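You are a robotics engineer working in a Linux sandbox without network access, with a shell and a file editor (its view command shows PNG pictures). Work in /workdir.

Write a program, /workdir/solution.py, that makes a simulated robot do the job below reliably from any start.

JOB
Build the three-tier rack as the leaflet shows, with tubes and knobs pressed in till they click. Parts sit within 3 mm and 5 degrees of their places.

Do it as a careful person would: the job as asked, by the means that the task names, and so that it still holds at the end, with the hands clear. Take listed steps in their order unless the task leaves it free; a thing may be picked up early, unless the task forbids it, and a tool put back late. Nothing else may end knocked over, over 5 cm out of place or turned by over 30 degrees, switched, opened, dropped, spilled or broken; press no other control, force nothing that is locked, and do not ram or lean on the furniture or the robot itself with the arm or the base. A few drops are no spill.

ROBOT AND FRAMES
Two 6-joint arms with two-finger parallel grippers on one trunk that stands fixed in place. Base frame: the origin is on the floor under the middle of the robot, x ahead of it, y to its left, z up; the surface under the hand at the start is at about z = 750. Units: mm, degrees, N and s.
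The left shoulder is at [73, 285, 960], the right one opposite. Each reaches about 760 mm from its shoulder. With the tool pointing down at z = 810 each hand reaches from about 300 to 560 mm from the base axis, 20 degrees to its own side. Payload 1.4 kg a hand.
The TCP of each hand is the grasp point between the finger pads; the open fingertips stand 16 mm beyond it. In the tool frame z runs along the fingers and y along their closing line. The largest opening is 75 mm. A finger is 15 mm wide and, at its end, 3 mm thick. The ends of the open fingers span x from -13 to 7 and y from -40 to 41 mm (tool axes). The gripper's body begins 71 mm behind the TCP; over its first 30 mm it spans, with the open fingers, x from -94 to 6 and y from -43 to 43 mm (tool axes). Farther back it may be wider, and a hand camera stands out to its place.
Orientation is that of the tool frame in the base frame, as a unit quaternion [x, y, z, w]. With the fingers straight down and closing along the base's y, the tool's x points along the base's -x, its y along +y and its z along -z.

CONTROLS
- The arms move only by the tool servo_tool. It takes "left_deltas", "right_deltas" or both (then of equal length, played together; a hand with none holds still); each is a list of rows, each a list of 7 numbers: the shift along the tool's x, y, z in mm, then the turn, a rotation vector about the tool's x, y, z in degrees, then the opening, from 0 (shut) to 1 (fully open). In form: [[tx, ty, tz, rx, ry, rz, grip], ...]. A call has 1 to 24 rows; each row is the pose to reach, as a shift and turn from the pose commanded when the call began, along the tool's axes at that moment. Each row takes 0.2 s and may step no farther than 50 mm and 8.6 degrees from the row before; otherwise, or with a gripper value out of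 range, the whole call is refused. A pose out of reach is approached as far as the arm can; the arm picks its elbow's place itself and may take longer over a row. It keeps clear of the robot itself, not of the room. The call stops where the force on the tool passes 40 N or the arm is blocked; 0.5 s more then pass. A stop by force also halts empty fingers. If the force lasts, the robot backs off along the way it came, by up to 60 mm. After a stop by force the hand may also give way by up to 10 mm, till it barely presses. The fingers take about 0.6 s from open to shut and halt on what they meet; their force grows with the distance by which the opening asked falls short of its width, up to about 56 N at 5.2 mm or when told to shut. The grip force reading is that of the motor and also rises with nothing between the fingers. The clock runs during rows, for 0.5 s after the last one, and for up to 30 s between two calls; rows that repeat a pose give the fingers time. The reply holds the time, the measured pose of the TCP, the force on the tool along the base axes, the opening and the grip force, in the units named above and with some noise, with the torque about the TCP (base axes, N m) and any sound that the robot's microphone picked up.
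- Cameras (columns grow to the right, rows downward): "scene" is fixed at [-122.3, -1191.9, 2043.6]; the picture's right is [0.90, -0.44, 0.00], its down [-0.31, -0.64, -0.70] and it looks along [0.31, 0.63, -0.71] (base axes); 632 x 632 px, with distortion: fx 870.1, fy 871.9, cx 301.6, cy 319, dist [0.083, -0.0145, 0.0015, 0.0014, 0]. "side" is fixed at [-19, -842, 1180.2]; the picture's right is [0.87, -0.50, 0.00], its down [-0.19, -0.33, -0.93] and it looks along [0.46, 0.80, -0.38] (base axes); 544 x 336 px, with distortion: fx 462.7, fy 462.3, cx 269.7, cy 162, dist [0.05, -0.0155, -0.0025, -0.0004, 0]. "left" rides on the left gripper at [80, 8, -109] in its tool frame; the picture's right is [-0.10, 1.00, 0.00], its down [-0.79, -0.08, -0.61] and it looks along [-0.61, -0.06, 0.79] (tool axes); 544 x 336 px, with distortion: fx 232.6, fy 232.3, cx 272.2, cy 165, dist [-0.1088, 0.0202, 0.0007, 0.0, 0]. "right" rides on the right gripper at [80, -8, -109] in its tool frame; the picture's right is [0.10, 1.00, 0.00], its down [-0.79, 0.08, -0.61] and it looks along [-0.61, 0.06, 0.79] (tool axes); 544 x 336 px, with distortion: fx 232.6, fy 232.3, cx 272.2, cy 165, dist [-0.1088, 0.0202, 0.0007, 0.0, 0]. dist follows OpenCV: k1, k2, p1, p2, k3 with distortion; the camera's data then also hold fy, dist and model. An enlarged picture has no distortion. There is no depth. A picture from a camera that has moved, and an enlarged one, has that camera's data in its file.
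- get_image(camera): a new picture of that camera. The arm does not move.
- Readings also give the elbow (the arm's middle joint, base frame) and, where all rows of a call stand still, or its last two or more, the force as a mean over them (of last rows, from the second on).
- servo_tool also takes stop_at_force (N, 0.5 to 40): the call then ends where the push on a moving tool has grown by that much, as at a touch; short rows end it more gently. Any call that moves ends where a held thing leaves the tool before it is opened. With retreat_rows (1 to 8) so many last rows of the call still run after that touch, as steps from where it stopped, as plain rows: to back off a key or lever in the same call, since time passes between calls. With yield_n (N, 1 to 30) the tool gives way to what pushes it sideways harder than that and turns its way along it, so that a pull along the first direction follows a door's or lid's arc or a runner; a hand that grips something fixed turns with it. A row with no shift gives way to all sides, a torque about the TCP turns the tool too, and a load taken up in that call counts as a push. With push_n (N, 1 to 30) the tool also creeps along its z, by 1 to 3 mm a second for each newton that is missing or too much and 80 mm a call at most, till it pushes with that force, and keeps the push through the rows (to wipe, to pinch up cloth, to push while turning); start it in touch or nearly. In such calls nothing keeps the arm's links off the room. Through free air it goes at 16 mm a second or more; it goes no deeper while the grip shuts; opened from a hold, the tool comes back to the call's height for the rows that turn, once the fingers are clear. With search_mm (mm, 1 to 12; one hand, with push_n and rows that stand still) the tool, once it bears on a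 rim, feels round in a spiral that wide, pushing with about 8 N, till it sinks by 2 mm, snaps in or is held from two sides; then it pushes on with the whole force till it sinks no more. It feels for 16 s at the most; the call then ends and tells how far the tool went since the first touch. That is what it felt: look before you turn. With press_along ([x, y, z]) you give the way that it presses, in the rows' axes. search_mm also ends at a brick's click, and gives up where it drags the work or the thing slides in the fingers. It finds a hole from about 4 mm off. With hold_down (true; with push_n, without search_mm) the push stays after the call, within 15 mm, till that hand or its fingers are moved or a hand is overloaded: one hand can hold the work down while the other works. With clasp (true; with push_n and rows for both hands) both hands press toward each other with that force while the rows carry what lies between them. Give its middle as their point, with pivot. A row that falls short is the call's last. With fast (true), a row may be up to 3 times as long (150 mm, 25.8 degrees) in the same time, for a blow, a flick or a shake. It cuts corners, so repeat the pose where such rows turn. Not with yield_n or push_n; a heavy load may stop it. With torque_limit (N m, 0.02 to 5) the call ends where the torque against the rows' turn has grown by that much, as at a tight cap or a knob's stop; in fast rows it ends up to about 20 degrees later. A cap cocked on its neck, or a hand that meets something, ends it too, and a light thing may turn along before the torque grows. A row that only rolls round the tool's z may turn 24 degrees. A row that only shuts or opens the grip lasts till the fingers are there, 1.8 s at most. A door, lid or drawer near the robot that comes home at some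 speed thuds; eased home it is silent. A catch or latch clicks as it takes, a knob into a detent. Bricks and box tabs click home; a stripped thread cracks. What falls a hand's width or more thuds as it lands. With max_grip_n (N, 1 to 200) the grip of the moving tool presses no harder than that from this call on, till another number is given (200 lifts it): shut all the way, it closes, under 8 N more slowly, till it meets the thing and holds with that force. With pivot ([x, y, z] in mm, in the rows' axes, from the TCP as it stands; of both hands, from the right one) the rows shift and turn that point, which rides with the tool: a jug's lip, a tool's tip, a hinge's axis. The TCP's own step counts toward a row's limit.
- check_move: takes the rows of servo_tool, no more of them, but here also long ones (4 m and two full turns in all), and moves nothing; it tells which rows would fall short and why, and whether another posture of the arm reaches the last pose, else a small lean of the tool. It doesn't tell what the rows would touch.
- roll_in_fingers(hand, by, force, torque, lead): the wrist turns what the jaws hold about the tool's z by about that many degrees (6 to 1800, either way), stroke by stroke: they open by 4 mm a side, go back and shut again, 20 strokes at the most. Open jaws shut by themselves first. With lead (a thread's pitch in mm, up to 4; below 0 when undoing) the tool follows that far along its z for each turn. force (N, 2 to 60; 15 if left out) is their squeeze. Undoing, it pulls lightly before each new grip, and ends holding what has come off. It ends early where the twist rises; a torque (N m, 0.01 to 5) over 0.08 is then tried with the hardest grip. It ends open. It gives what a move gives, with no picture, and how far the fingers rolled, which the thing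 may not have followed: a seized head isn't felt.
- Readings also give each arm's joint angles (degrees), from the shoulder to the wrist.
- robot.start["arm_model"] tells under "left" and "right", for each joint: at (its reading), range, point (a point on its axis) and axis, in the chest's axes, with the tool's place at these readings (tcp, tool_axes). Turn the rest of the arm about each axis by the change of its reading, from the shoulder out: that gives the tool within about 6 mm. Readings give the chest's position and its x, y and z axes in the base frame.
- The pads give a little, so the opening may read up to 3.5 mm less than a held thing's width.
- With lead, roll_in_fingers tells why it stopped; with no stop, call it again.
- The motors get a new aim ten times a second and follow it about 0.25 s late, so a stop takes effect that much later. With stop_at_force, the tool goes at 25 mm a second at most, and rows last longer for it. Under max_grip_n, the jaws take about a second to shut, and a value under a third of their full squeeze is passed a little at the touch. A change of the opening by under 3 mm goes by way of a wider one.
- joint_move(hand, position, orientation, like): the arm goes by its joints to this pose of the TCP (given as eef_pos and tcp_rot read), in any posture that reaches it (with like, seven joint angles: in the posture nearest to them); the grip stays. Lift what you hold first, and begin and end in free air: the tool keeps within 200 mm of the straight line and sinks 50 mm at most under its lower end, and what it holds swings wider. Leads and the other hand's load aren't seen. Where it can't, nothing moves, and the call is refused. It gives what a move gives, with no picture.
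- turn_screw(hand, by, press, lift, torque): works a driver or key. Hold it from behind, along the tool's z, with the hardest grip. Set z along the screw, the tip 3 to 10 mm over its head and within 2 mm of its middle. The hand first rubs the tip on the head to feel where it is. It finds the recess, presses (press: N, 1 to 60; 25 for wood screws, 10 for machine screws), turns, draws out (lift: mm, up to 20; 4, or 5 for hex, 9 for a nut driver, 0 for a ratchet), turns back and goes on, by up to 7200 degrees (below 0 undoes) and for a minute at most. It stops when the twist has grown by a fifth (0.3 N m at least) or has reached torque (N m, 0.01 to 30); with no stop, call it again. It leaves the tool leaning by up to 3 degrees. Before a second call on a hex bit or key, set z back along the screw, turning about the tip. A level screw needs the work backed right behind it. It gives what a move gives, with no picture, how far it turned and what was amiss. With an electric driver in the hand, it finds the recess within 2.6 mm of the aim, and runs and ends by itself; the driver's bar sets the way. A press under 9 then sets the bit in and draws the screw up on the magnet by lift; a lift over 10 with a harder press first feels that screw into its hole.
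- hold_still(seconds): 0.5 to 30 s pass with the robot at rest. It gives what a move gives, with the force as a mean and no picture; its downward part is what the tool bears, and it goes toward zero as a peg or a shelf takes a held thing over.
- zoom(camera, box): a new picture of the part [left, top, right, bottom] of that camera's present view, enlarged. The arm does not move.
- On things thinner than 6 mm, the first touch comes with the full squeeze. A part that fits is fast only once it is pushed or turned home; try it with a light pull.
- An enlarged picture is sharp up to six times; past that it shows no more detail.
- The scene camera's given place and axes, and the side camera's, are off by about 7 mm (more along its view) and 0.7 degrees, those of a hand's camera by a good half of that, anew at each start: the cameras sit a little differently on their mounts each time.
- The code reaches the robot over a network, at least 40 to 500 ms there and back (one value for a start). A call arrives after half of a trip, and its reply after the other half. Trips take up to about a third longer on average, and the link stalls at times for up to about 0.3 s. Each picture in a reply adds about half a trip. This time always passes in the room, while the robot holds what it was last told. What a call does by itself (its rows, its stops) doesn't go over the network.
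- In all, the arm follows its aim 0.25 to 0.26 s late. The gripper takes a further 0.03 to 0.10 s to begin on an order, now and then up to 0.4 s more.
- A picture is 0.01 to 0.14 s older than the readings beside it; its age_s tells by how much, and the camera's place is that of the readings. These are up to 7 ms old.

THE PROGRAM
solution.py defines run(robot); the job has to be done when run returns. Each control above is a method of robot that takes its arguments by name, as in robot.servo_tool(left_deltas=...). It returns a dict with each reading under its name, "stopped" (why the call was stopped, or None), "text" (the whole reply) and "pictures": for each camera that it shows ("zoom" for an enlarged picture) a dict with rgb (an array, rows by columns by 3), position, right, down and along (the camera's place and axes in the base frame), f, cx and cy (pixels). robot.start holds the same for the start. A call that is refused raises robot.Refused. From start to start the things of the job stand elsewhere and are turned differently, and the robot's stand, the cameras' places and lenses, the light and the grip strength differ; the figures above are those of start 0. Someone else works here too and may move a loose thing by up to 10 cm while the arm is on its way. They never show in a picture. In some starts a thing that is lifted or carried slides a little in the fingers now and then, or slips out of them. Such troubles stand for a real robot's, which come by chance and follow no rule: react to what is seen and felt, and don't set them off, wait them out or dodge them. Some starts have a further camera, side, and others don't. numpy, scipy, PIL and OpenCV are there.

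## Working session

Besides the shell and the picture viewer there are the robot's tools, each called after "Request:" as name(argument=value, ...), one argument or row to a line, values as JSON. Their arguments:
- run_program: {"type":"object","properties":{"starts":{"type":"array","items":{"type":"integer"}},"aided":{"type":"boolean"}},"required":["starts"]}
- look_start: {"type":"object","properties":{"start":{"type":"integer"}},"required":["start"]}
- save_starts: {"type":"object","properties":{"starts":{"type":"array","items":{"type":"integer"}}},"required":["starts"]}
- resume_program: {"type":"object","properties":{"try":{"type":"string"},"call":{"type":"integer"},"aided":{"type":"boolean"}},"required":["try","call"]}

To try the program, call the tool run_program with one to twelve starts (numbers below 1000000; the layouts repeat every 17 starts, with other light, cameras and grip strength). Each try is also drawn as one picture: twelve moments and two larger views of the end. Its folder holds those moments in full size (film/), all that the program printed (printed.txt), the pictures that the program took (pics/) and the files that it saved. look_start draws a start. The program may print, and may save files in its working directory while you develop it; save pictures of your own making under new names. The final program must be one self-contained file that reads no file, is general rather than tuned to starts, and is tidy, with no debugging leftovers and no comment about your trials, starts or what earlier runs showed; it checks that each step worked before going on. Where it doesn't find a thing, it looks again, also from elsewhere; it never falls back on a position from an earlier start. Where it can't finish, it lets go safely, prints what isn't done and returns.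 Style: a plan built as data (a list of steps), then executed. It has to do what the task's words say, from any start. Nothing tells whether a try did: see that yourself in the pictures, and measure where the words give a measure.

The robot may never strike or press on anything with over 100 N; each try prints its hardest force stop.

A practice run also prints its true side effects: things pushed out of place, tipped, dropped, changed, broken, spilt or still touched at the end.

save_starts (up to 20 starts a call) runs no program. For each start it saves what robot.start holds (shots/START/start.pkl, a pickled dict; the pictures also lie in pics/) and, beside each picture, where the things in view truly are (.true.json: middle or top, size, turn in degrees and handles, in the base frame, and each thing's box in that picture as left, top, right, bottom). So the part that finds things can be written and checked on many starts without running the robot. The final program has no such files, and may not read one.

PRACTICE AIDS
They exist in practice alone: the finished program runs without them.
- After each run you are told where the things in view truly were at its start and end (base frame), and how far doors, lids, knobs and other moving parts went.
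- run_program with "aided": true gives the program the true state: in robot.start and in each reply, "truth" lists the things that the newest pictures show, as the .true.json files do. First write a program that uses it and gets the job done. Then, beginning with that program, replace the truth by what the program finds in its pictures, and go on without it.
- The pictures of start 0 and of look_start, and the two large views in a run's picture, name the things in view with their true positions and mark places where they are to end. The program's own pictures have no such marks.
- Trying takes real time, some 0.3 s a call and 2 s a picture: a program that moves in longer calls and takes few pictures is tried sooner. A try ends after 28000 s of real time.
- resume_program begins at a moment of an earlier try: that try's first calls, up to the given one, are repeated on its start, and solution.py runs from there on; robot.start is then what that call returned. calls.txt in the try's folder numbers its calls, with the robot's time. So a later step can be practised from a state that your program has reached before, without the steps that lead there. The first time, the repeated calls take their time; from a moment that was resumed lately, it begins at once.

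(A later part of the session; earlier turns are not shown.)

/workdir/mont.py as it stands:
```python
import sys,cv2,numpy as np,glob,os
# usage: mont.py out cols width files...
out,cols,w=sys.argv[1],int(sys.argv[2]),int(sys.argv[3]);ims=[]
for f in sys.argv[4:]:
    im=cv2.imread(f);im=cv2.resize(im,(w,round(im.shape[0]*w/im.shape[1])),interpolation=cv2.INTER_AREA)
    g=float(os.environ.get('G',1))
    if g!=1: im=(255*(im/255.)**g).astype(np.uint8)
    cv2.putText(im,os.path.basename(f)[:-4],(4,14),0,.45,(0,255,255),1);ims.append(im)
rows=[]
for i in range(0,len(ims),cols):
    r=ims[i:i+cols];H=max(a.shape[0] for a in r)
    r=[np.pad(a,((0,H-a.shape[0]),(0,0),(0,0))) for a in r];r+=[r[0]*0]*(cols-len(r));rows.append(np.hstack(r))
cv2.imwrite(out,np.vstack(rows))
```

View /workdir/start0/pics/000_scene.png

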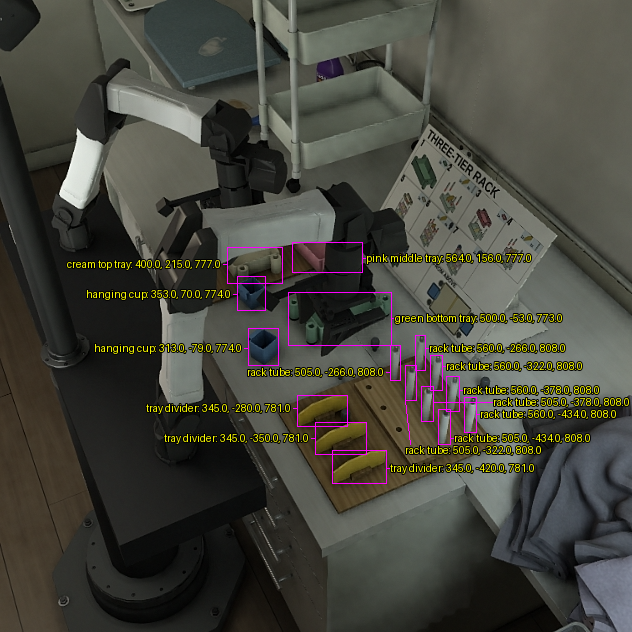

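```bash
cd /workdir && cat /tmp/all.txt | head -120; ls runs runs/006_start4 runs/007_start4 runs/008_start13 runs/00[1-4]* v pics | head -220 | tr '\n' ' '
```

```text
== start 0 ['scene', 'right', 'left', 'side'] L [273.5, 8.2, 982.9] R [317.8, -303.6, 1012.6] chest [0.1, -0.0, 960.1]
    scene [ -122.3 -1191.9  2043.6] [ 0.306   0.6322 -0.7118] 870.1 (632, 632, 3)
    side [ -19.  -842.  1180.2] [ 0.4631  0.8024 -0.3764] 462.7 (336, 544, 3)
    left 232.6 (336, 544, 3) [-0.1088  0.0202  0.0007  0.      0.    ]
       cream top tray [400.0, 215.0, 777.0] [194.0, 110.0, 38.0] -90.0 0 [758.0, 796.0] {}
       green bottom tray [500.0, -53.0, 773.0] [194.0, 110.0, 46.0] -179.0 0 [750.0, 796.0] {}
       hanging cup [313.0, -79.0, 774.0] [48.0, 46.0, 48.0] 114.0 0 [750.0, 798.0] {}
       hanging cup [353.0, 70.0, 774.0] [48.0, 46.0, 48.0] -169.0 0 [750.0, 798.0] {}
       pink middle tray [564.0, 156.0, 777.0] [194.0, 110.0, 38.0] -84.0 0 [758.0, 796.0] {}
       rack tube [505.0, -434.0, 808.0] [14.0, 14.0, 101.0] 90.0 0 [758.0, 859.0] {}
       rack tube [505.0, -378.0, 808.0] [14.0, 14.0, 101.0] 90.0 0 [758.0, 859.0] {}
       rack tube [505.0, -322.0, 808.0] [14.0, 14.0, 101.0] 90.0 0 [758.0, 859.0] {}
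       rack tube [505.0, -266.0, 808.0] [14.0, 14.0, 101.0] 90.0 0 [758.0, 859.0] {}
       rack tube [560.0, -434.0, 808.0] [14.0, 14.0, 101.0] 90.0 0 [758.0, 859.0] {}
       rack tube [560.0, -378.0, 808.0] [14.0, 14.0, 101.0] 90.0 0 [758.0, 859.0] {}
       rack tube [560.0, -322.0, 808.0] [14.0, 14.0, 101.0] 90.0 0 [758.0, 859.0] {}
       rack tube [560.0, -266.0, 808.0] [14.0, 14.0, 101.0] 90.0 0 [758.0, 859.0] {}
       tray divider [345.0, -420.0, 781.0] [4.0, 102.0, 46.0] -90.0 0 [758.0, 804.0] {}
       tray divider [345.0, -350.0, 781.0] [4.0, 102.0, 46.0] -90.0 0 [758.0, 804.0] {}
       tray divider [345.0, -280.0, 781.0] [4.0, 102.0, 46.0] -90.0 0 [758.0, 804.0] {}
== start 1 ['scene', 'right', 'left', 'side'] L [307.7, 127.2, 982.1] R [264.2, -461.8, 981.0] chest [0.1, 0.1, 960.1]
    scene [ 760.5 -480.2 1665. ] [-0.3164  0.5159 -0.7961] 735.7 (632, 632, 3)
    side [ 262.8 1063.  1171.7] [ 0.072  -0.9246 -0.374 ] 394.5 (336, 544, 3)
    left 232.6 (336, 544, 3) [-0.1088  0.0202  0.0007  0.      0.    ]
       cream top tray [326.0, 357.0, 777.0] [194.0, 110.0, 38.0] -49.0 0 [758.0, 796.0] {}
       green bottom tray [440.0, 100.0, 773.0] [194.0, 110.0, 46.0] 14.0 0 [750.0, 796.0] {}
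       hanging cup [232.0, 54.0, 774.0] [48.0, 46.0, 48.0] 67.0 0 [750.0, 798.0] {}
       hanging cup [319.0, 601.0, 774.0] [48.0, 46.0, 48.0] -78.0 0 [750.0, 798.0] {}
       pink middle tray [581.0, 456.0, 775.0] [194.0, 110.0, 38.0] 174.0 4 [750.0, 800.0] {}
       rack tube [455.0, -234.0, 808.0] [14.0, 14.0, 101.0] 90.0 0 [758.0, 859.0] {}
       rack tube [455.0, -178.0, 808.0] [14.0, 14.0, 101.0] 90.0 0 [758.0, 859.0] {}
       rack tube [455.0, -122.0, 808.0] [14.0, 14.0, 101.0] 90.0 0 [758.0, 859.0] {}
       rack tube [455.0, -66.0, 808.0] [14.0, 14.0, 101.0] 90.0 0 [758.0, 859.0] {}
       rack tube [510.0, -234.0, 808.0] [14.0, 14.0, 101.0] 90.0 0 [758.0, 859.0] {}
       rack tube [510.0, -178.0, 808.0] [14.0, 14.0, 101.0] 90.0 0 [758.0, 859.0] {}
       rack tube [510.0, -122.0, 808.0] [14.0, 14.0, 101.0] 90.0 0 [758.0, 859.0] {}
       rack tube [510.0, -66.0, 808.0] [14.0, 14.0, 101.0] 90.0 0 [758.0, 859.0] {}
       tray divider [295.0, -220.0, 781.0] [4.0, 102.0, 46.0] -90.0 0 [758.0, 804.0] {}
       tray divider [295.0, -150.0, 781.0] [4.0, 102.0, 46.0] -90.0 0 [758.0, 804.0] {}
       tray divider [295.0, -80.0, 781.0] [4.0, 102.0, 46.0] -90.0 0 [758.0, 804.0] {}
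== start 2 ['scene', 'right', 'left', 'side'] L [294.5, 262.1, 981.1] R [297.8, -399.9, 978.3] chest [-0.0, -0.2, 959.8]
    scene [ 742.1 -566.3 1621. ] [-0.3072  0.6403 -0.704 ] 706.8 (632, 632, 3)
    side [-260.7 1265.7 1203.9] [ 0.5481 -0.7974 -0.2526] 462.7 (336, 544, 3)
    left 232.6 (336, 544, 3) [-0.1088  0.0202  0.0007  0.      0.    ]
       cream top tray [400.0, 415.0, 777.0] [194.0, 110.0, 38.0] -90.0 0 [758.0, 796.0] {}
       green bottom tray [492.0, 184.0, 773.0] [194.0, 110.0, 46.0] -14.0 0 [750.0, 796.0] {}
       hanging cup [281.0, 546.0, 779.0] [48.0, 46.0, 48.0] 2.0 13 [750.0, 808.0] {}
       hanging cup [296.0, 278.0, 779.0] [48.0, 46.0, 48.0] 107.0 10 [750.0, 807.0] {}
       pink middle tray [625.0, 447.0, 775.0] [194.0, 110.0, 38.0] -176.0 4 [750.0, 801.0] {}
       rack tube [493.0, -66.0, 808.0] [14.0, 14.0, 101.0] 92.0 0 [758.0, 859.0] {}
       rack tube [495.0, -122.0, 808.0] [14.0, 14.0, 101.0] 92.0 0 [758.0, 859.0] {}
       rack tube [497.0, -178.0, 808.0] [14.0, 14.0, 101.0] 92.0 0 [758.0, 859.0] {}
       rack tube [499.0, -234.0, 808.0] [14.0, 14.0, 101.0] 92.0 0 [758.0, 859.0] {}
       rack tube [548.0, -64.0, 808.0] [14.0, 14.0, 101.0] 92.0 0 [758.0, 859.0] {}
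       rack tube [550.0, -120.0, 808.0] [14.0, 14.0, 101.0] 92.0 0 [758.0, 859.0] {}
       rack tube [552.0, -176.0, 808.0] [14.0, 14.0, 101.0] 92.0 0 [758.0, 859.0] {}
       rack tube [554.0, -232.0, 808.0] [14.0, 14.0, 101.0] 92.0 0 [758.0, 859.0] {}
       tray divider [334.0, -86.0, 781.0] [4.0, 102.0, 46.0] -88.0 0 [758.0, 804.0] {}
       tray divider [336.0, -156.0, 781.0] [4.0, 102.0, 46.0] -88.0 0 [758.0, 804.0] {}
       tray divider [339.0, -226.0, 781.0] [4.0, 102.0, 46.0] -88.0 0 [758.0, 804.0] {}
== start 3 ['scene', 'right', 'left', 'side'] L [271.0, 40.8, 982.2] R [216.7, -505.7, 1016.2] chest [-0.2, 0.1, 960.0]
    scene [ 266.  -641.3 1659.1] [ 0.1354  0.5275 -0.8387] 786.2 (632, 632, 3)
    side [ 167.9 -945.9 1152.7] [ 0.285   0.9051 -0.3154] 462.7 (336, 544, 3)
    left 232.6 (336, 544, 3) [-0.1088  0.0202  0.0007  0.      0.    ]
       cream top tray [406.0, 235.0, 777.0] [194.0, 110.0, 38.0] -94.0 0 [758.0, 796.0] {}
       green bottom tray [400.0, -97.0, 773.0] [194.0, 110.0, 46.0] -80.0 0 [750.0, 796.0] {}
       hanging cup [306.0, 216.0, 782.0] [48.0, 46.0, 48.0] -6.0 0 [758.0, 806.0] {}
       hanging cup [464.0, 61.0, 774.0] [48.0, 46.0, 48.0] 147.0 0 [750.0, 798.0] {}
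       pink middle tray [546.0, 224.0, 777.0] [194.0, 110.0, 38.0] -94.0 0 [758.0, 796.0] {}
       rack tube [505.0, -434.0, 808.0] [14.0, 14.0, 101.0] 90.0 0 [758.0, 859.0] {}
       rack tube [505.0, -378.0, 808.0] [14.0, 14.0, 101.0] 90.0 0 [758.0, 859.0] {}
       rack tube [505.0, -322.0, 808.0] [14.0, 14.0, 101.0] 90.0 0 [758.0, 859.0] {}
       rack tube [505.0, -266.0, 808.0] [14.0, 14.0, 101.0] 90.0 0 [758.0, 859.0] {}
       rack tube [560.0, -434.0, 808.0] [14.0, 14.0, 101.0] 90.0 0 [758.0, 859.0] {}
       rack tube [560.0, -378.0, 808.0] [14.0, 14.0, 101.0] 90.0 0 [758.0, 859.0] {}
       rack tube [560.0, -322.0, 808.0] [14.0, 14.0, 101.0] 90.0 0 [758.0, 859.0] {}
       rack tube [560.0, -266.0, 808.0] [14.0, 14.0, 101.0] 90.0 0 [758.0, 859.0] {}
       tray divider [345.0, -420.0, 781.0] [4.0, 102.0, 46.0] -90.0 0 [758.0, 804.0] {}
       tray divider [345.0, -350.0, 781.0] [4.0, 102.0, 46.0] -90.0 0 [758.0, 804.0] {}
       tray divider [345.0, -280.0, 781.0] [4.0, 102.0, 46.0] -90.0 0 [758.0, 804.0] {}
== start 4 ['scene', 'right', 'left', 'side'] L [272.0, 30.6, 981.2] R [302.4, -252.7, 1030.3] chest [0.0, 0.2, 960.0]
    scene [ 287.7 -770.2 1459.7] [ 0.1711  0.7013 -0.692 ] 854.5 (632, 632, 3)
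    side [  26.7  799.9 1161.2] [ 0.3795 -0.8687 -0.3182] 462.7 (336, 544, 3)
    left 232.6 (336, 544, 3) [-0.1088  0.0202  0.0007  0.      0.    ]
       cream top tray [400.0, 265.0, 777.0] [194.0, 110.0, 38.0] -90.0 0 [758.0, 796.0] {}
       green bottom tray [504.0, -7.0, 773.0] [194.0, 110.0, 46.0] -71.0 0 [750.0, 796.0] {}
       hanging cup [248.0, 165.0, 780.0] [48.0, 46.0, 48.0] 61.0 12 [750.0, 810.0] {}
       hanging cup [356.0, 41.0, 774.0] [48.0, 46.0, 48.0] 42.0 0 [750.0, 798.0] {}
       pink middle tray [590.0, 317.0, 777.0] [194.0, 110.0, 38.0] -6.0 0 [758.0, 796.0] {}
       rack tube [505.0, -384.0, 808.0] [14.0, 14.0, 101.0] 90.0 0 [758.0, 859.0] {}
       rack tube [505.0, -328.0, 808.0] [14.0, 14.0, 101.0] 90.0 0 [758.0, 859.0] {}
       rack tube [505.0, -272.0, 808.0] [14.0, 14.0, 101.0] 90.0 0 [758.0, 859.0] {}
       rack tube [505.0, -216.0, 808.0] [14.0, 14.0, 101.0] 90.0 0 [758.0, 859.0] {}
       rack tube [560.0, -384.0, 808.0] [14.0, 14.0, 101.0] 90.0 0 [758.0, 859.0] {}
       rack tube [560.0, -328.0, 808.0] [14.0, 14.0, 101.0] 90.0 0 [758.0, 859.0] {}
       rack tube [560.0, -272.0, 808.0] [14.0, 14.0, 101.0] 90.0 0 [758.0, 859.0] {}
       rack tube [560.0, -216.0, 808.0] [14.0, 14.0, 101.0] 90.0 0 [758.0, 859.0] {}
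       tray divider [345.0, -370.0, 781.0] [4.0, 102.0, 46.0] -90.0 0 [758.0, 804.0] {}
       tray divider [345.0, -300.0, 781.0] [4.0, 102.0, 46.0] -90.0 0 [758.0, 804.0] {}
       tray divider [345.0, -230.0, 781.0] [4.0, 102.0, 46.0] -90.0 0 [758.0, 804.0] {}
== start 5 ['scene', 'right', 'left', 'side'] L [260.1, 84.2, 1011.7] R [289.0, -166.8, 981.7] chest [-0.0, -0.1, 960.0]
    scene [ -98.  -753.3 1802.4] [ 0.3863  0.5597 -0.7332] 870.1 (632, 632, 3)
    side [ 133.   944.8 1132. ] [ 0.2028 -0.9309 -0.3039] 443.6 (336, 544, 3)
    left 232.6 (336, 544, 3) [-0.1088  0.0202  0.0007  0.      0.    ]
       cream top tray [404.0, 356.0, 777.0] [194.0, 110.0, 38.0] -101.0 0 [758.0, 796.0] {}
       green bottom tray [371.0, 50.0, 773.0] [194.0, 110.0, 46.0] 139.0 0 [750.0, 796.0] {}
       hanging cup [253.0, 295.0, 782.0] [48.0, 46.0, 48.0] -26.0 0 [758.0, 806.0] {}
       hanging cup [288.0, 453.0, 782.0] [48.0, 46.0, 48.0] 102.0 0 [758.0, 806.0] {}
       pink middle tray [541.0, 328.0, 777.0] [194.0, 110.0, 38.0] -101.0 0 [758.0, 796.0] {}
       rack tube [505.0, -334.0, 808.0] [14.0, 14.0, 101.0] 90.0 0 [758.0, 859.0] {}
       rack tube [505.0, -278.0, 808.0] [14.0, 14.0, 101.0] 90.0 0 [758.0, 859.0] {}
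       rack tube [505.0, -222.0, 808.0] [14.0, 14.0, 101.0] 90.0 0 [758.0, 859.0] {}
       rack tube [505.0, -166.0, 808.0] [14.0, 14.0, 101.0] 90.0 0 [758.0, 859.0] {}
       rack tube [560.0, -334.0, 808.0] [14.0, 14.0, 101.0] 90.0 0 [758.0, 859.0] {}
       rack tube [560.0, -278.0, 808.0] [14.0, 14.0, 101.0] 90.0 0 [758.0, 859.0] {}
       rack tube [560.0, -222.0, 808.0] [14.0, 14.0, 101.0] 90.0 0 [758.0, 859.0] {}
       rack tube [560.0, -166.0, 808.0] [14.0, 14.0, 101.0] 90.0 0 [758.0, 859.0] {}
       tray divider [345.0, -320.0, 781.0] [4.0, 102.0, 46.0] -90.0 0 [758.0, 804.0] {}
       tray divider [345.0, -250.0, 781.0] [4.0, 102.0, 46.0] -90.0 0 [758.0, 804.0] {}
       tray divider [345.0, -180.0, 781.0] [4.0, 102.0, 46.0] -90.0 0 [758.0, 804.0] {}
pics:  runs: 002_start1 003_start13 004_start13 005_start13 006_start12 006_start13 006_start4 007_start13 007_start4 008_start13 009_start13 009_start2  runs/002_start1: pics  runs/003_start13: calls.txt film film.png pics printed.txt solution.py  runs/004_start13: calls.txt cream.png film film.png green.png leaf_a.png leaf_all.png leaf_b.png leaf_c.png leaf_d.png pics pink.png printed.txt solution.py tubes.png  runs/006_start4: calls.txt cream.png cup0.png cup1.png data.pkl div.png film film.png green.png pics pink.png printed.txt scene.png solution.py t0.png t0z.png t1z.png t2z.png t3z.png tube.png tube1.png tube2.png v0.png v1.png v10.png v2.png v3.png v4.png v5.png v6.png v7.png v8.png v9.png  runs/007_start4: calls.txt d0.png d1.png d2.png data.pkl film film.png left0.png left0a.png left0b.png left1.png left10.png left11.png left12.png left12a.png left12b.png left13.png left2.png left3.png left3a.png left3b.png left4.png left5.png left6.png left6a.png left6b.png left7.png left8.png left9.png left9a.png left9b.png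 pics printed.txt right0.png right0a.png right0b.png right1.png right10.png right11.png right12.png right12a.png right12b.png right13.png right2.png right3.png right3a.png right3b.png right4.png right5.png right6.png right6a.png right6b.png right7.png right8.png right9.png right9a.png right9b.png scene.png scenecup0.png scenecup1.png scenediv0.png scenediv1.png scenediv2.png sceneheld.png scenetube.png side.png sidecup0.png sidecup1.png sidediv0.png sidediv1.png sidediv2.png sideheld.png sidetube.png solution.py  runs/008_start13: calls.txt data.pkl film film.png fit00.png fit01.png fit02.png fit03.png fit10.png fit11.png fit12.png fit13.png fit20.png fit21.png fit22.png fit23.png hover00.png hover01.png hover02.png hover03.png hover10.png hover11.png hover12.png hover13.png hover20.png hover21.png hover22.png hover23.png in0.png in1.png in2.png open30.png open5.png out.txt pics pressed0.png pressed1.png pressed2.png printed.txt shut30.png shut5.png solution.py spressed0.png spressed1.png spressed2.png touch30.png touch5.png  v: a.png b.png c.png cup0.png cup1.png cup2.png cup3.png cup4.png cup5.png cup6.png divider0.png divider1.png divider2.png divider3.png scenes0.png 
```

```bash
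cd /workdir && cat e4.py; cat runs/008_start13/out.txt | cut -c1-260 | head -60; cat an2.py | head -20
```

```text
import io,contextlib
def fit(v,sh,T,rad,Ls,pw,tags=None):
    obs=[[v,shift_search(v,sh,T,rad) if rad else T]]
    with contextlib.redirect_stdout(io.StringIO()):calib(lambda D:sh,{},[],obs,Ls,tags,pw)
    T=obs[0][1];P,uv,n,tag,ok=outline(v,sh,T);off,st=seek(v,uv,n,3)
    return T,np.mean((np.abs(off[ok])<.7)&(st[ok]>.02))
def run(robot):
    x=X(robot);np.set_printoptions(precision=1,suppress=True,linewidth=160,sign=' ');h='right'
    out=open('out.txt','w')
    def P(*a):print(*a,file=out,flush=True)
    def show(tag,r):
        p,R=x.pose(h);qc=ik(h,*x.cmd[h])
        P(tag,'%.1f'%r['time_s'],'p',p,'p-c',p-x.cmd[h][0],'dq',None if qc is None else x.q(h)-qc,'F',np.array(r.get(h+'_mean force',r[h+'_force'])),r[h+'_wrist_torque'],r['stopped'],{k:v for k,v in r.items() if not k.startswith(('left','right','chest','text','time','pict','truth','stopped'))})
    tr=robot.start['truth'];g=lambda n:[t for t in tr if n in t['name']]
    x.jm('left',[150,560,1000],tool(60,10))
    t=g('green')[0];W=frame(rz(t['yaw']),[*t['centre'][:2],796]);TR=tray(TRAY);TU=tube(TUBE)
    head=lambda c:np.degrees(np.arctan2(c[1]+300,c[0]-60))
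    # touch tests in the tray
    for pi in(5,30):
        c=W[:3,3]+[0,0,0];R=tool(head(c),pi)
        x.jm(h,c+[0,0,80],R);x.mv(h,g=1);x.pic(h,f'open{pi}',[172,100,372,224]);x.mv(h,c+[0,0,-5],g=0);x.pic(h,f'shut{pi}',[172,100,372,224])
        r=x.mv(h,c+[0,0,-45],step=3,stop_at_force=6);show('touch',r);x.pic(h,f'touch{pi}');x.pics[f'touch{pi}']['r']=x.log[-1]
        if pi==30:
            for k in range(4):show('deeper',x.mv(h,x.cmd[h][0]+[0,0,-4],hold=3))
        x.jm(h,c+[0,0,80],R)
    tubes=sorted([t['centre'] for t in g('tube')],key=lambda c:(round(c[0]/30),-c[1]))
    posts=sorted([np.array([a*85.5,b*39,0]) for a in(1,-1) for b in(1,-1)],key=lambda p:-np.hypot(*(apply(W,p)[:2]-[60,-300])))
    for i in range(3):
        c=np.array(tubes[i]);R=tool(head(c),25)
        x.jm(h,c+[0,0,150],R);x.mv(h,c+[0,0,70],R,.5);x.mv(h,c+[0,0,22]);x.mv(h,g=0)
        G=inv(frame(x.pose(h)[1],x.pose(h)[0]))@frame(p=c+[0,0,-36.5])
        x.mv(h,c+[0,0,130],step=15)
        hole=apply(W,posts[i]);R=tool(head(hole),25);p=hole+[0,0,22]-R@G[:3,3]
        x.jm(h,p+[0,0,70],R)
        for it in range(4):
            q=ik(h,p,R);s=np.sign(q-ik(h,p+[0,0,5],R));s[[0,4,5]]=1
            qp=ik(h,p+[0,0,18],R);qp[[0,4,5]]-=1.2;p1,R1,_=fk(h,qp)
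            x.mv(h,p1,R1);r=x.mv(h,p,R,step=7,hold=1)
            v=View(x.pic(h,f'hover{i}{it}',[110,0,434,200]));pr,Rr=x.pose(h);tcp=frame(Rr,pr)
            Tt,q1=fit(v,TR,inv(v.T)@W,45 if it==0 else 12,(10,8,6,4,3,2,2),[.1]*6)
            Tu,q2=fit(v,TU,inv(v.T)@tcp@G,30 if it==0 else 6,(8,6,4,3,2,2),[.3,.3,.3,1,1,1e4])
            G=inv(tcp)@v.T@Tu;W=v.T@Tt;rel=inv(Tt)@Tu;tip=apply(rel,[0,0,-14])-posts[i]
            cv2.imwrite(f'fit{i}{it}.png',draw(v,TU,Tu,2,draw(v,TR,Tt,2)))
            e=W[:3,:3]@(tip-[0,0,8]);ax=np.cross((v.T@Tu)[:3,2],W[:3,2])
            P('hover',i,it,'q %.2f %.2f'%(q1,q2),'err',e,'tilt',np.degrees(ax),'G',G[:3,3],'lag',x.q(h)-q)
            if it<3:
                dR=Rot.from_rotvec(ax).as_matrix();tp=p+R@apply(G,[0,0,-14]);R=dR@R;p=tp-e-R@apply(G,[0,0,-14])
        down=-W[:3,2]
        r=x.mv(h,p+down*30,step=3,stop_at_force=5);show('touch',r);x.pic(h,f'in{i}',[110,0,434,200])
        if i==0:
            x.cmd[h]=x.pose(h)
            for k in range(9):
                r=x.mv(h,x.cmd[h][0]+down*3,hold=2);show('push',r)
                if 'click' in r['text'] or r['stopped']:P(r['text'][:200]);break
        else:
            for f in((8,14,20,27) if i==1 else (25,25)):
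                r=x.mv(h,hold=12,push_n=f,press_along=(x.pose(h)[1].T@down).tolist());show(f'push_n{f}',r)
                if 'click' in r['text']:break
        x.pic(h,f'pressed{i}',[110,0,434,200]);x.zat('scene',f'spressed{i}',hole+[0,0,30],100)
        show('idle',x.mv(h,hold=2));show('open',x.mv(h,g=.45,hold=2));pr,Rr=x.pose(h)
        x.jm(h,pr+[0,0,80],Rr)
    x.save()
touch 8.4 p [355.6 -33.9 779.5] p-c [  1.6   3.1  28.5] dq [ 0.1 -3.3 -1.5  4.3 -0.1  0.3] F [ 1.7  2.6  1. ] [-0.06, 0.02, -0.01] stopped in row 12 (right hand): the force on the tool changed by as much as was asked; the commanded pose now lies on the row's l
touch 15.9 p [354.8 -34.5 781.7] p-c [  0.8   2.5  30.7] dq [ 0.3 -5.2 -1.2  6.   0.2  0.3] F [-0.5  0.4  1.1] [-0.07, 0.02, -0.01] stopped in row 8 (right hand): the force on the tool changed by as much as was asked; the commanded pose now lies on the row's l
deeper 17.4 p [354.9 -34.6 781.5] p-c [  0.9   2.4  34.5] dq [ 0.2 -6.  -1.3  6.9  0.2  0.3] F [-0.4  0.3  3.9] [-0.09, 0.07, -0.01] None {}
deeper 18.8 p [354.8 -34.6 781.2] p-c [  0.8   2.4  38.2] dq [ 0.2 -6.7 -1.3  7.6  0.2  0.3] F [-2.5 -1.6  5.3] [-0.08, 0.03, -0.02] None {}
deeper 20.1 p [354.8 -34.7 780.8] p-c [  0.8   2.3  41.8] dq [ 0.2 -7.4 -1.3  8.4  0.1  0.3] F [-3.2 -1.4  8.3] [-0.09, 0.1, -0.04] None {}
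deeper 21.5 p [354.8 -34.7 780.5] p-c [  0.8   2.3  45.5] dq [ 0.2 -8.1 -1.3  9.1  0.1  0.3] F [-4.2 -2.9 11.5] [-0.15, 0.07, -0.03] None {}
hover 0 0 q 0.83 0.65 err [ 2.4 -3.   6.3] tilt [-0.1 -1.7  0. ] G [24.9 -1.8 54. ] lag [-0.2 -0.6 -0.8  0.8 -0.3 -0.1]
hover 0 1 q 0.79 0.62 err [-2.2 -2.3 -8.4] tilt [ 0.5 -0.5  0. ] G [25.4 -1.9 53.7] lag [-0.3  0.3 -0.6  0.8 -0.6 -0.2]
hover 0 2 q 0.81 0.65 err [ 0.4 -0.7 -3.5] tilt [ 0.3 -0.7  0. ] G [24.8 -2.1 54.4] lag [-0.4  0.6 -0.5  0.6 -0.7 -0.5]
hover 0 3 q 0.85 0.65 err [ 1.   0.8  4.4] tilt [-0.5  0.9 -0. ] G [24.9 -1.7 53.8] lag [-0.3  0.1 -0.6  0.7 -0.4 -0.3]
touch 42.7 p [ 437.1   11.9  875. ] p-c [  0.7   0.1  17.8] dq [-0.2 -1.5 -1.6  2.6 -0.3 -0.2] F [-2.1 -2.3 -0.8] [0.05, -0.03, 0.03] stopped in row 9 (right hand): the force on the tool changed by as much as was asked; the commanded pose now lies on the row's
push 44.0 p [ 436.8   12.3  874.9] p-c [-0.4  0.4  2.9] dq [ 0.1 -0.2 -0.3  0.5  0.2  0. ] F [ 1.5  0.9  1.6] [-0.05, 0.06, 0.04] None {}
push 45.2 p [ 437.    12.2  874.7] p-c [-0.2  0.3  5.7] dq [ 0.1 -0.4 -0.7  1.1  0.2  0. ] F [-0.3  0.1  2.3] [-0.04, 0.08, 0.0] None {}
push 46.4 p [ 437.2   12.   874.6] p-c [-0.1  0.1  8.6] dq [ 0.  -0.6 -1.1  1.6  0.2  0. ] F [ 1.5  1.1  3.5] [-0.04, 0.14, 0.02] None {}
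push 47.6 p [ 437.4   12.2  874.4] p-c [  0.    0.3  11.4] dq [ 0.  -0.9 -1.3  2.   0.2  0. ] F [ 2.   1.3  6. ] [-0.09, 0.21, 0.02] None {}
push 48.8 p [ 437.6   12.6  874.2] p-c [  0.1   0.7  14.2] dq [ 0.1 -1.1 -1.6  2.3  0.2  0.2] F [ 1.9  1.1  7.9] [-0.11, 0.22, 0.05] None {}
push 49.9 p [ 437.6   12.9  874. ] p-c [  0.1   1.   17. ] dq [ 0.2 -1.5 -1.4  2.3  0.2  0.2] F [ 1.3  0.7  8.6] [-0.14, 0.28, 0.04] None {}
push 51.1 p [ 438.3   14.4  874. ] p-c [  0.7   2.5  20. ] dq [ 0.2 -1.8 -1.6  2.4  0.1  0.3] F [ 0.3  0.2  9. ] [-0.15, 0.23, 0.0] None {}
push 52.3 p [ 440.    17.2  873.6] p-c [  2.3   5.3  22.6] dq [ 0.3 -2.  -1.5  1.6 -0.   0.3] F [ 0.1  0.7  8.8] [-0.13, 0.2, 0.03] None {}
push 53.5 p [ 441.8   18.7  872.9] p-c [  4.    6.8  24.9] dq [ 0.2 -2.2 -1.6  1.1 -0.2  0.3] F [-0.5  0.1  8. ] [-0.11, 0.15, 0.01] None {}
idle 54.9 p [ 442.7   20.   872.8] p-c [  4.9   8.1  24.8] dq [ 0.3 -2.2 -1.3  0.4 -0.2  0.4] F [-0.3  0.2  7.5] [-0.06, 0.15, 0.01] None {}
open 56.3 p [ 437.9   15.3  855.2] p-c [ 0.1  3.4  7.2] dq [ 0.3 -0.7 -0.5  0.5  0.1  0.4] F [ 0.3  0.1  2.1] [0.02, 0.01, 0.03] None {}
hover 1 0 q 0.78 0.68 err [ 7.4 -2.9 15.9] tilt [-1.  -0.7 -0. ] G [26.3 -1.7 49.8] lag [-0.2 -0.7 -0.4  0.7 -0.4 -0.5]
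hover 1 1 q 0.78 0.66 err [ 1.2  1.6  0. ] tilt [-0.1 -0.1 -0. ] G [26.  -1.6 50. ] lag [-0.2 -0.6 -0.6  0.7 -0.5 -0.4]
hover 1 2 q 0.75 0.71 err [-0.2 -1.3 -4.9] tilt [-0.3 -0.2 -0. ] G [26.3 -1.3 51.7] lag [-0.4 -0.3 -0.5  0.7 -0.6 -0.3]
hover 1 3 q 0.78 0.60 err [ 0.3  0.4 -1.1] tilt [ 0.1  0.5 -0. ] G [26.3 -1.7 51.8] lag [-0.3 -0.2 -0.4  0.5 -0.3 -0.3]
touch 76.2 p [439.1 -64.6 873.6] p-c [  0.7   0.1  26.8] dq [-0.2 -2.4 -2.7  4.7 -0.3 -0.1] F [ 0.6  0.8  0.5] [-0.01, 0.01, 0.01] stopped in row 5 (right hand): the force on the tool changed by as much as was asked; the commanded pose now lies on the row's li
push_n8 79.5 p [438.4 -65.4 859.4] p-c [ 0.  -0.7 12.6] dq [-0.2 -1.3 -1.1  2.3 -0.1 -0.1] F [-0.3 -1.   5.4] [0.12, 0.24, 0.04] None {'heard': 'snap'}
push_n14 82.7 p [438.5 -65.6 858.5] p-c [ 0.1 -0.9 11.7] dq [-0.1 -1.4 -0.7  1.6 -0.  -0.1] F [-0.7 -1.  14. ] [-0.04, 0.46, 0.03] None {}
push_n20 85.9 p [440.7 -65.1 857.7] p-c [ 2.3 -0.4 10.9] dq [-0.2 -1.6  0.   0.2 -0.  -0.1] F [-3.3 -2.9 19.1] [0.08, 0.48, 0.0] None {}
push_n27 89.1 p [475.5 -56.1 855.9] p-c [ 37.1   8.6   9.1] dq [ -1.3   0.    1.2 -10.7   0.7  -0.2] F [-4.7 -6.1 23.2] [0.35, 0.84, 0.17] None {}
idle 90.5 p [481.5 -53.1 855.7] p-c [ 43.1  11.6   8.9] dq [ -1.3   0.4   1.3 -12.8   0.9   0. ] F [-2.1 -5.5 18.9] [0.28, 0.72, 0.06] None {}
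open 91.9 p [460.  -60.4 808.7] p-c [ 21.6   4.3 -38.1] dq [ -0.8   4.7   3.8 -13.6   0.7   0. ] F [-0.  -2.   6.7] [0.15, -0.05, -0.03] None {}
hover 2 0 q 0.14 0.68 err [  4.3  -5.8 -11.2] tilt [-0.9  0.4 -0. ] G [25.9 -1.9 56. ] lag [-0.3 -0.5 -0.5  0.7 -0.4 -0.5]
hover 2 1 q 0.13 0.71 err [ 2.9 -4.8 -2.2] tilt [-2.8  0.5  0. ] G [26.3 -1.7 53.2] lag [-0.2 -0.5 -0.5  0.6 -0.4 -0.1]
hover 2 2 q 0.11 0.68 err [-3.8 -5.1 -0.9] tilt [ 2.6  0.2 -0.1] G [27.3 -1.6 51.3] lag [-0.4 -0.7 -0.5  0.8 -0.6 -0.4]
hover 2 3 q 0.14 0.68 err [ 4.   1.5 -6.4] tilt [ 3.4 -0.5 -0.1] G [27.2 -1.6 52.4] lag [-0.5  0.  -0.5  0.4 -0.8 -0.7]
touch 113.4 p [ 268.5   29.3  872.3] p-c [ 1.3  0.5  5. ] dq [-0.3 -0.3 -0.7  0.9 -0.4 -0.3] F [-0.6  0.2  1.3] [-0.04, 0.08, 0.04] None {}
push_n25 116.7 p [ 275.9   45.8  826.8] p-c [  8.7  17.  -40.5] dq [  0.1   5.    4.7 -14.1  -0.2   0.1] F [ 0.  -1.2  8.2] [-0.36, 0.25, 0.02] None {}
push_n25 119.9 p [ 288.4   67.5  814.9] p-c [ 21.2  38.7 -52.4] dq [  0.3   7.9   6.3 -24.9  -0.1   0.3] F [-1.3 -4.  19.9] [-0.3, 0.29, 0.07] None {}
idle 121.3 p [ 289.    68.3  814.8] p-c [ 21.8  39.5 -52.5] dq [  0.3   7.9   6.4 -25.3  -0.1   0.3] F [-2.6 -6.1 24.9] [-0.28, 0.33, 0.09] None {}
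open 122.7 p [ 296.6   78.5  814.7] p-c [ 29.4  49.7 -52.6] dq [  0.3   8.8   6.7 -29.6   0.4   0.5] F [-0.9 -4.4 20. ] [0.11, 0.26, 0.09] None {}
import pickle,sys
from kin import *
np.set_printoptions(precision=2,suppress=True,linewidth=200,sign=' ')
def jac(h,q):
    p,R,_=fk(h,q);J=np.zeros((6,6))
    for i in range(6):
        p2,R2,_=fk(h,q+np.eye(6)[i]*.01);J[:3,i]=(p2-p)/1000/np.radians(.01);J[3:,i]=Rot.from_matrix(R2@R.T).as_rotvec()/np.radians(.01)
    return J
if __name__=='__main__':
 for run in sys.argv[1:]:
  d=pickle.load(open(run+'/data.pkl','rb'))
  for h in('left','right'):
    E=[];T=[]
    for e in d['log']:
        if e['h']!=h:continue
        r=e['r'];q=np.array(r[h+'_joint angles'])[[0,1,3,4,5,6]];qc=ik(h,*e['cmd'])
        if qc is None or qc[2]<45 or r[h+'_opening']<20:continue
        T.append(jac(h,q).T@np.r_[r[h+'_force'],r[h+'_wrist_torque']]);E.append(np.radians(q-qc))
    E,T=np.array(E),np.array(T)
    print(run,h,len(E),'K',(E*T).sum(0)/(E*E).sum(0),'corr',np.array([np.corrcoef(E[:,i],T[:,i])[0,1] for i in range(6)]),'|e|',np.degrees(np.median(np.abs(E),0)),'mean',np.degrees(E.mean(0)))
```

```bash
cd /workdir && G=0.7 python3 mont.py v/a.png 3 544 runs/008_start13/hover13.png runs/008_start13/in1.png runs/008_start13/pressed1.png runs/008_start13/open30.png runs/008_start13/shut30.png runs/008_start13/touch30.png runs/007_start4/d0.png runs/007_start4/d1.png runs/007_start4/right0.png; G=0.8 python3 mont.py v/b.png 2 632 runs/004_start13/leaf_all.png runs/006_start4/cup0.png runs/006_start4/div.png runs/006_start4/tube.png
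```

```text
(no output)
```

View /workdir/v/a.png

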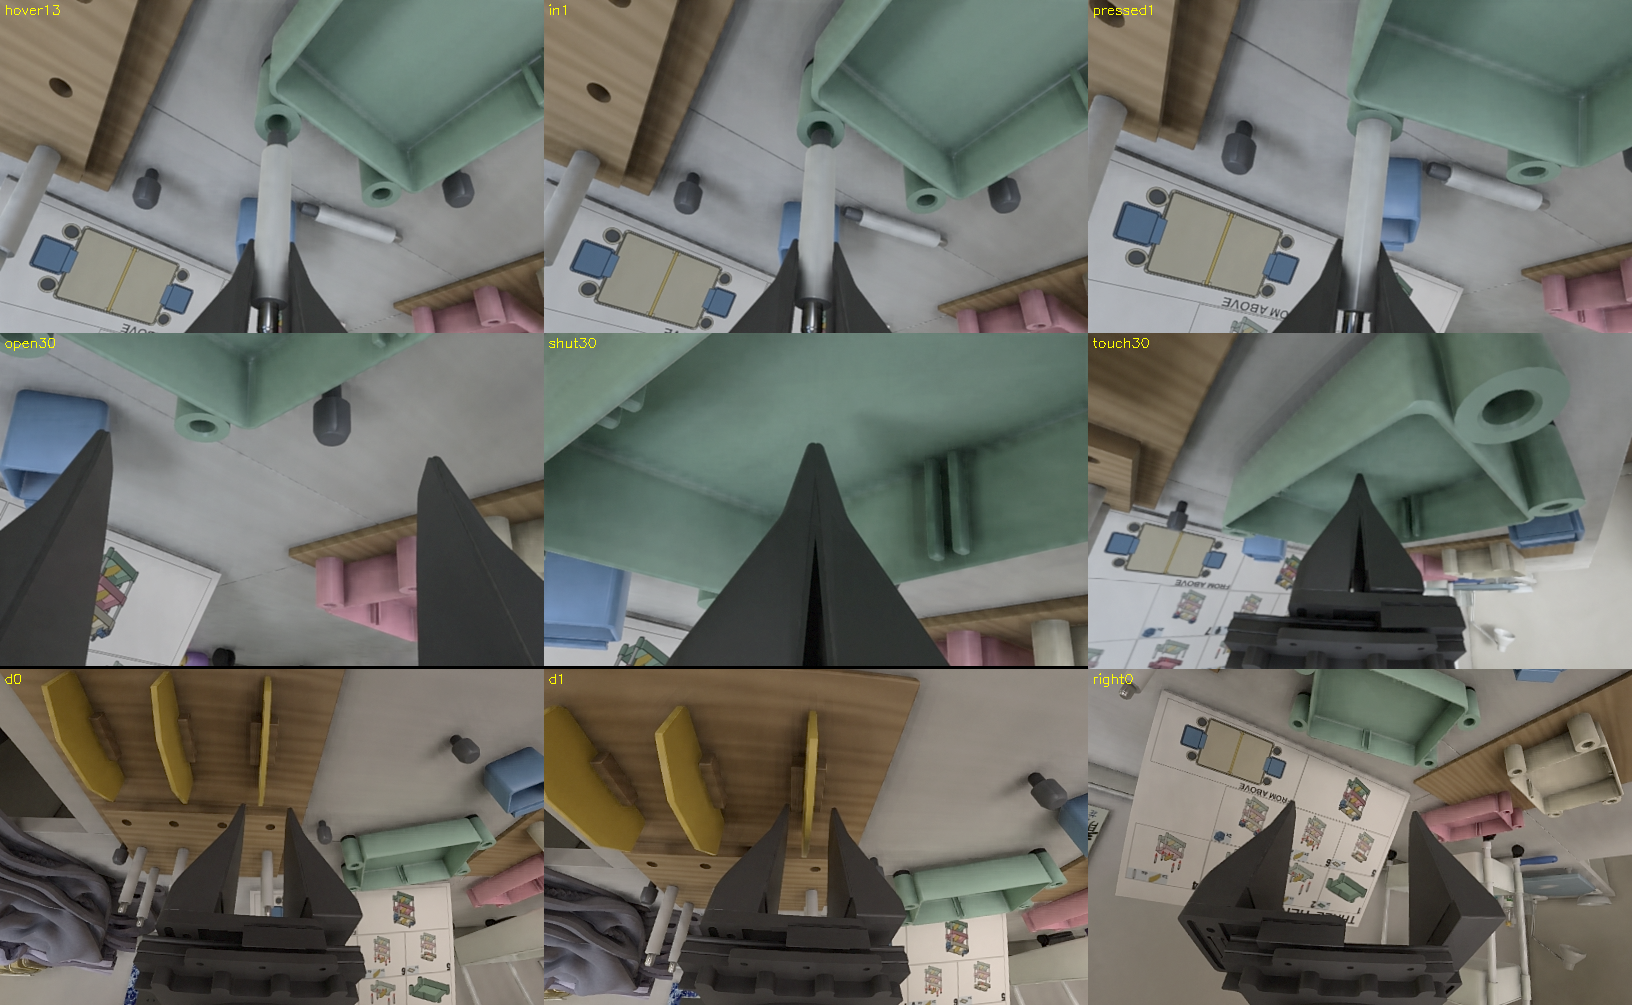

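View /workdir/v/b.png

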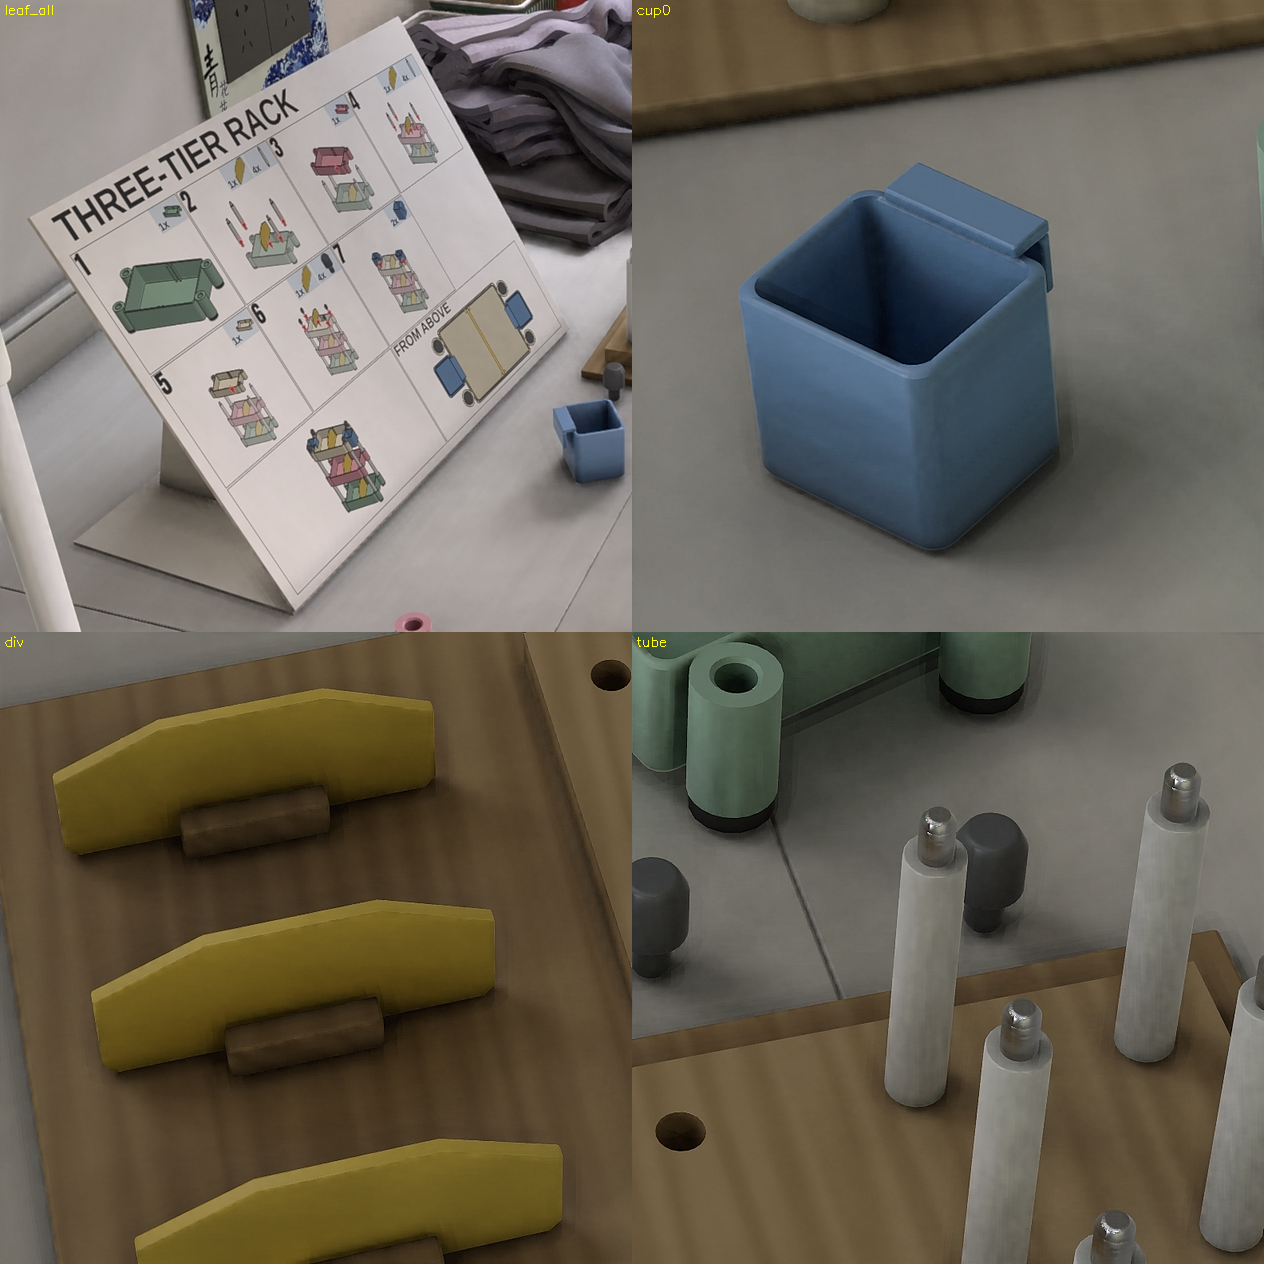

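```bash
cd /workdir && mkdir -p v/t && for s in $(seq 0 16); do cp shots/$s/pics/000_left.png v/t/L$s.png; cp shots/$s/pics/000_right.png v/t/R$s.png; done; python3 mont.py v/a.png 5 400 $(for s in $(seq 0 16); do echo v/t/L$s.png; done) v/t/R0.png v/t/R1.png v/t/R2.png v/t/R3.png v/t/R5.png v/t/R6.png v/t/R8.png v/t/R10.png; grep -h -E "green|cup|pink|cream|==|divider" /tmp/all.txt | awk '/==/{printf "\n%s ",$3;d=0;next} /divider/{d++; if(d==3) printf " div %s%s%s",$3,$4,$9;next} {n=($1=="hanging")?2:3; printf " %s %s%s%s/%s",substr($1,1,2),$(n+1),$(n+2),$(n+7),$(n+8)}' | sed 's/\.0//g;s/\[//g'
```

```text
0  cr 400,215,-90/0 gr 500,-53,-179/0 ha 313,-79,114/0 ha 353,70,-169/0 pi 564,156,-84/0 div 345,-280,-90
1  cr 326,357,-49/0 gr 440,100,14/0 ha 232,54,67/0 ha 319,601,-78/0 pi 581,456,174/4 div 295,-80,-90
2  cr 400,415,-90/0 gr 492,184,-14/0 ha 281,546,2/13 ha 296,278,107/10 pi 625,447,-176/4 div 339,-226,-88
3  cr 406,235,-94/0 gr 400,-97,-80/0 ha 306,216,-6/0 ha 464,61,147/0 pi 546,224,-94/0 div 345,-280,-90
4  cr 400,265,-90/0 gr 504,-7,-71/0 ha 248,165,61/12 ha 356,41,42/0 pi 590,317,-6/0 div 345,-230,-90
5  cr 404,356,-101/0 gr 371,50,139/0 ha 253,295,-26/0 ha 288,453,102/0 pi 541,328,-101/0 div 345,-180,-90
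6  cr 337,318,-19/0 gr 483,63,139/0 ha 392,479,-1/0 ha 516,218,131/0 pi 547,381,-93/0 div 345,-130,-90
7  cr 332,232,137/0 gr 523,-22,-114/0 ha 276,7,129/0 ha 328,-127,-57/0 pi 534,240,-91/0 div 345,-280,-90
8  cr 368,296,-93/0 gr 445,33,0/0 ha 235,164,-78/16 ha 292,93,82/0 pi 508,288,-93/0 div 288,-182,-90
9  cr 338,331,24/0 gr 533,10,125/0 ha 277,-13,-174/0 ha 374,2,-24/0 pi 540,265,-90/0 div 345,-230,-90
10  cr 399,294,-92/0 gr 407,21,80/0 ha 239,380,171/15 ha 269,127,-74/0 pi 535,309,-99/0 div 345,-180,-90
11  cr 390,257,-91/0 gr 419,-27,-139/0 ha 260,57,-105/0 ha 397,420,-174/0 pi 530,255,-91/0 div 345,-230,-90
12  cr 353,415,-92/0 gr 305,123,-49/0 ha 205,453,-141/15 ha 470,224,-57/0 pi 493,409,-92/0 div 295,-80,-90
13  cr 394,344,-92/0 gr 354,-37,-178/0 ha 278,79,-92/0 ha 545,-5,34/0 pi 534,339,-92/0 div 345,-180,-90
14  cr 348,399,87/0 gr 482,51,179/0 ha 282,180,-53/11 ha 318,-9,-82/0 pi 536,381,176/0 div 295,-180,-90
15  cr 403,344,-95/0 gr 473,55,-180/0 ha 270,257,63/0 ha 285,149,124/0 pi 580,373,-173/0 div 345,-180,-90
16  cr 402,321,-89/0 gr 392,27,-100/0 ha 269,395,-169/0 ha 273,155,-120/0 pi 616,358,-13/4 div 345,-180,-90
```

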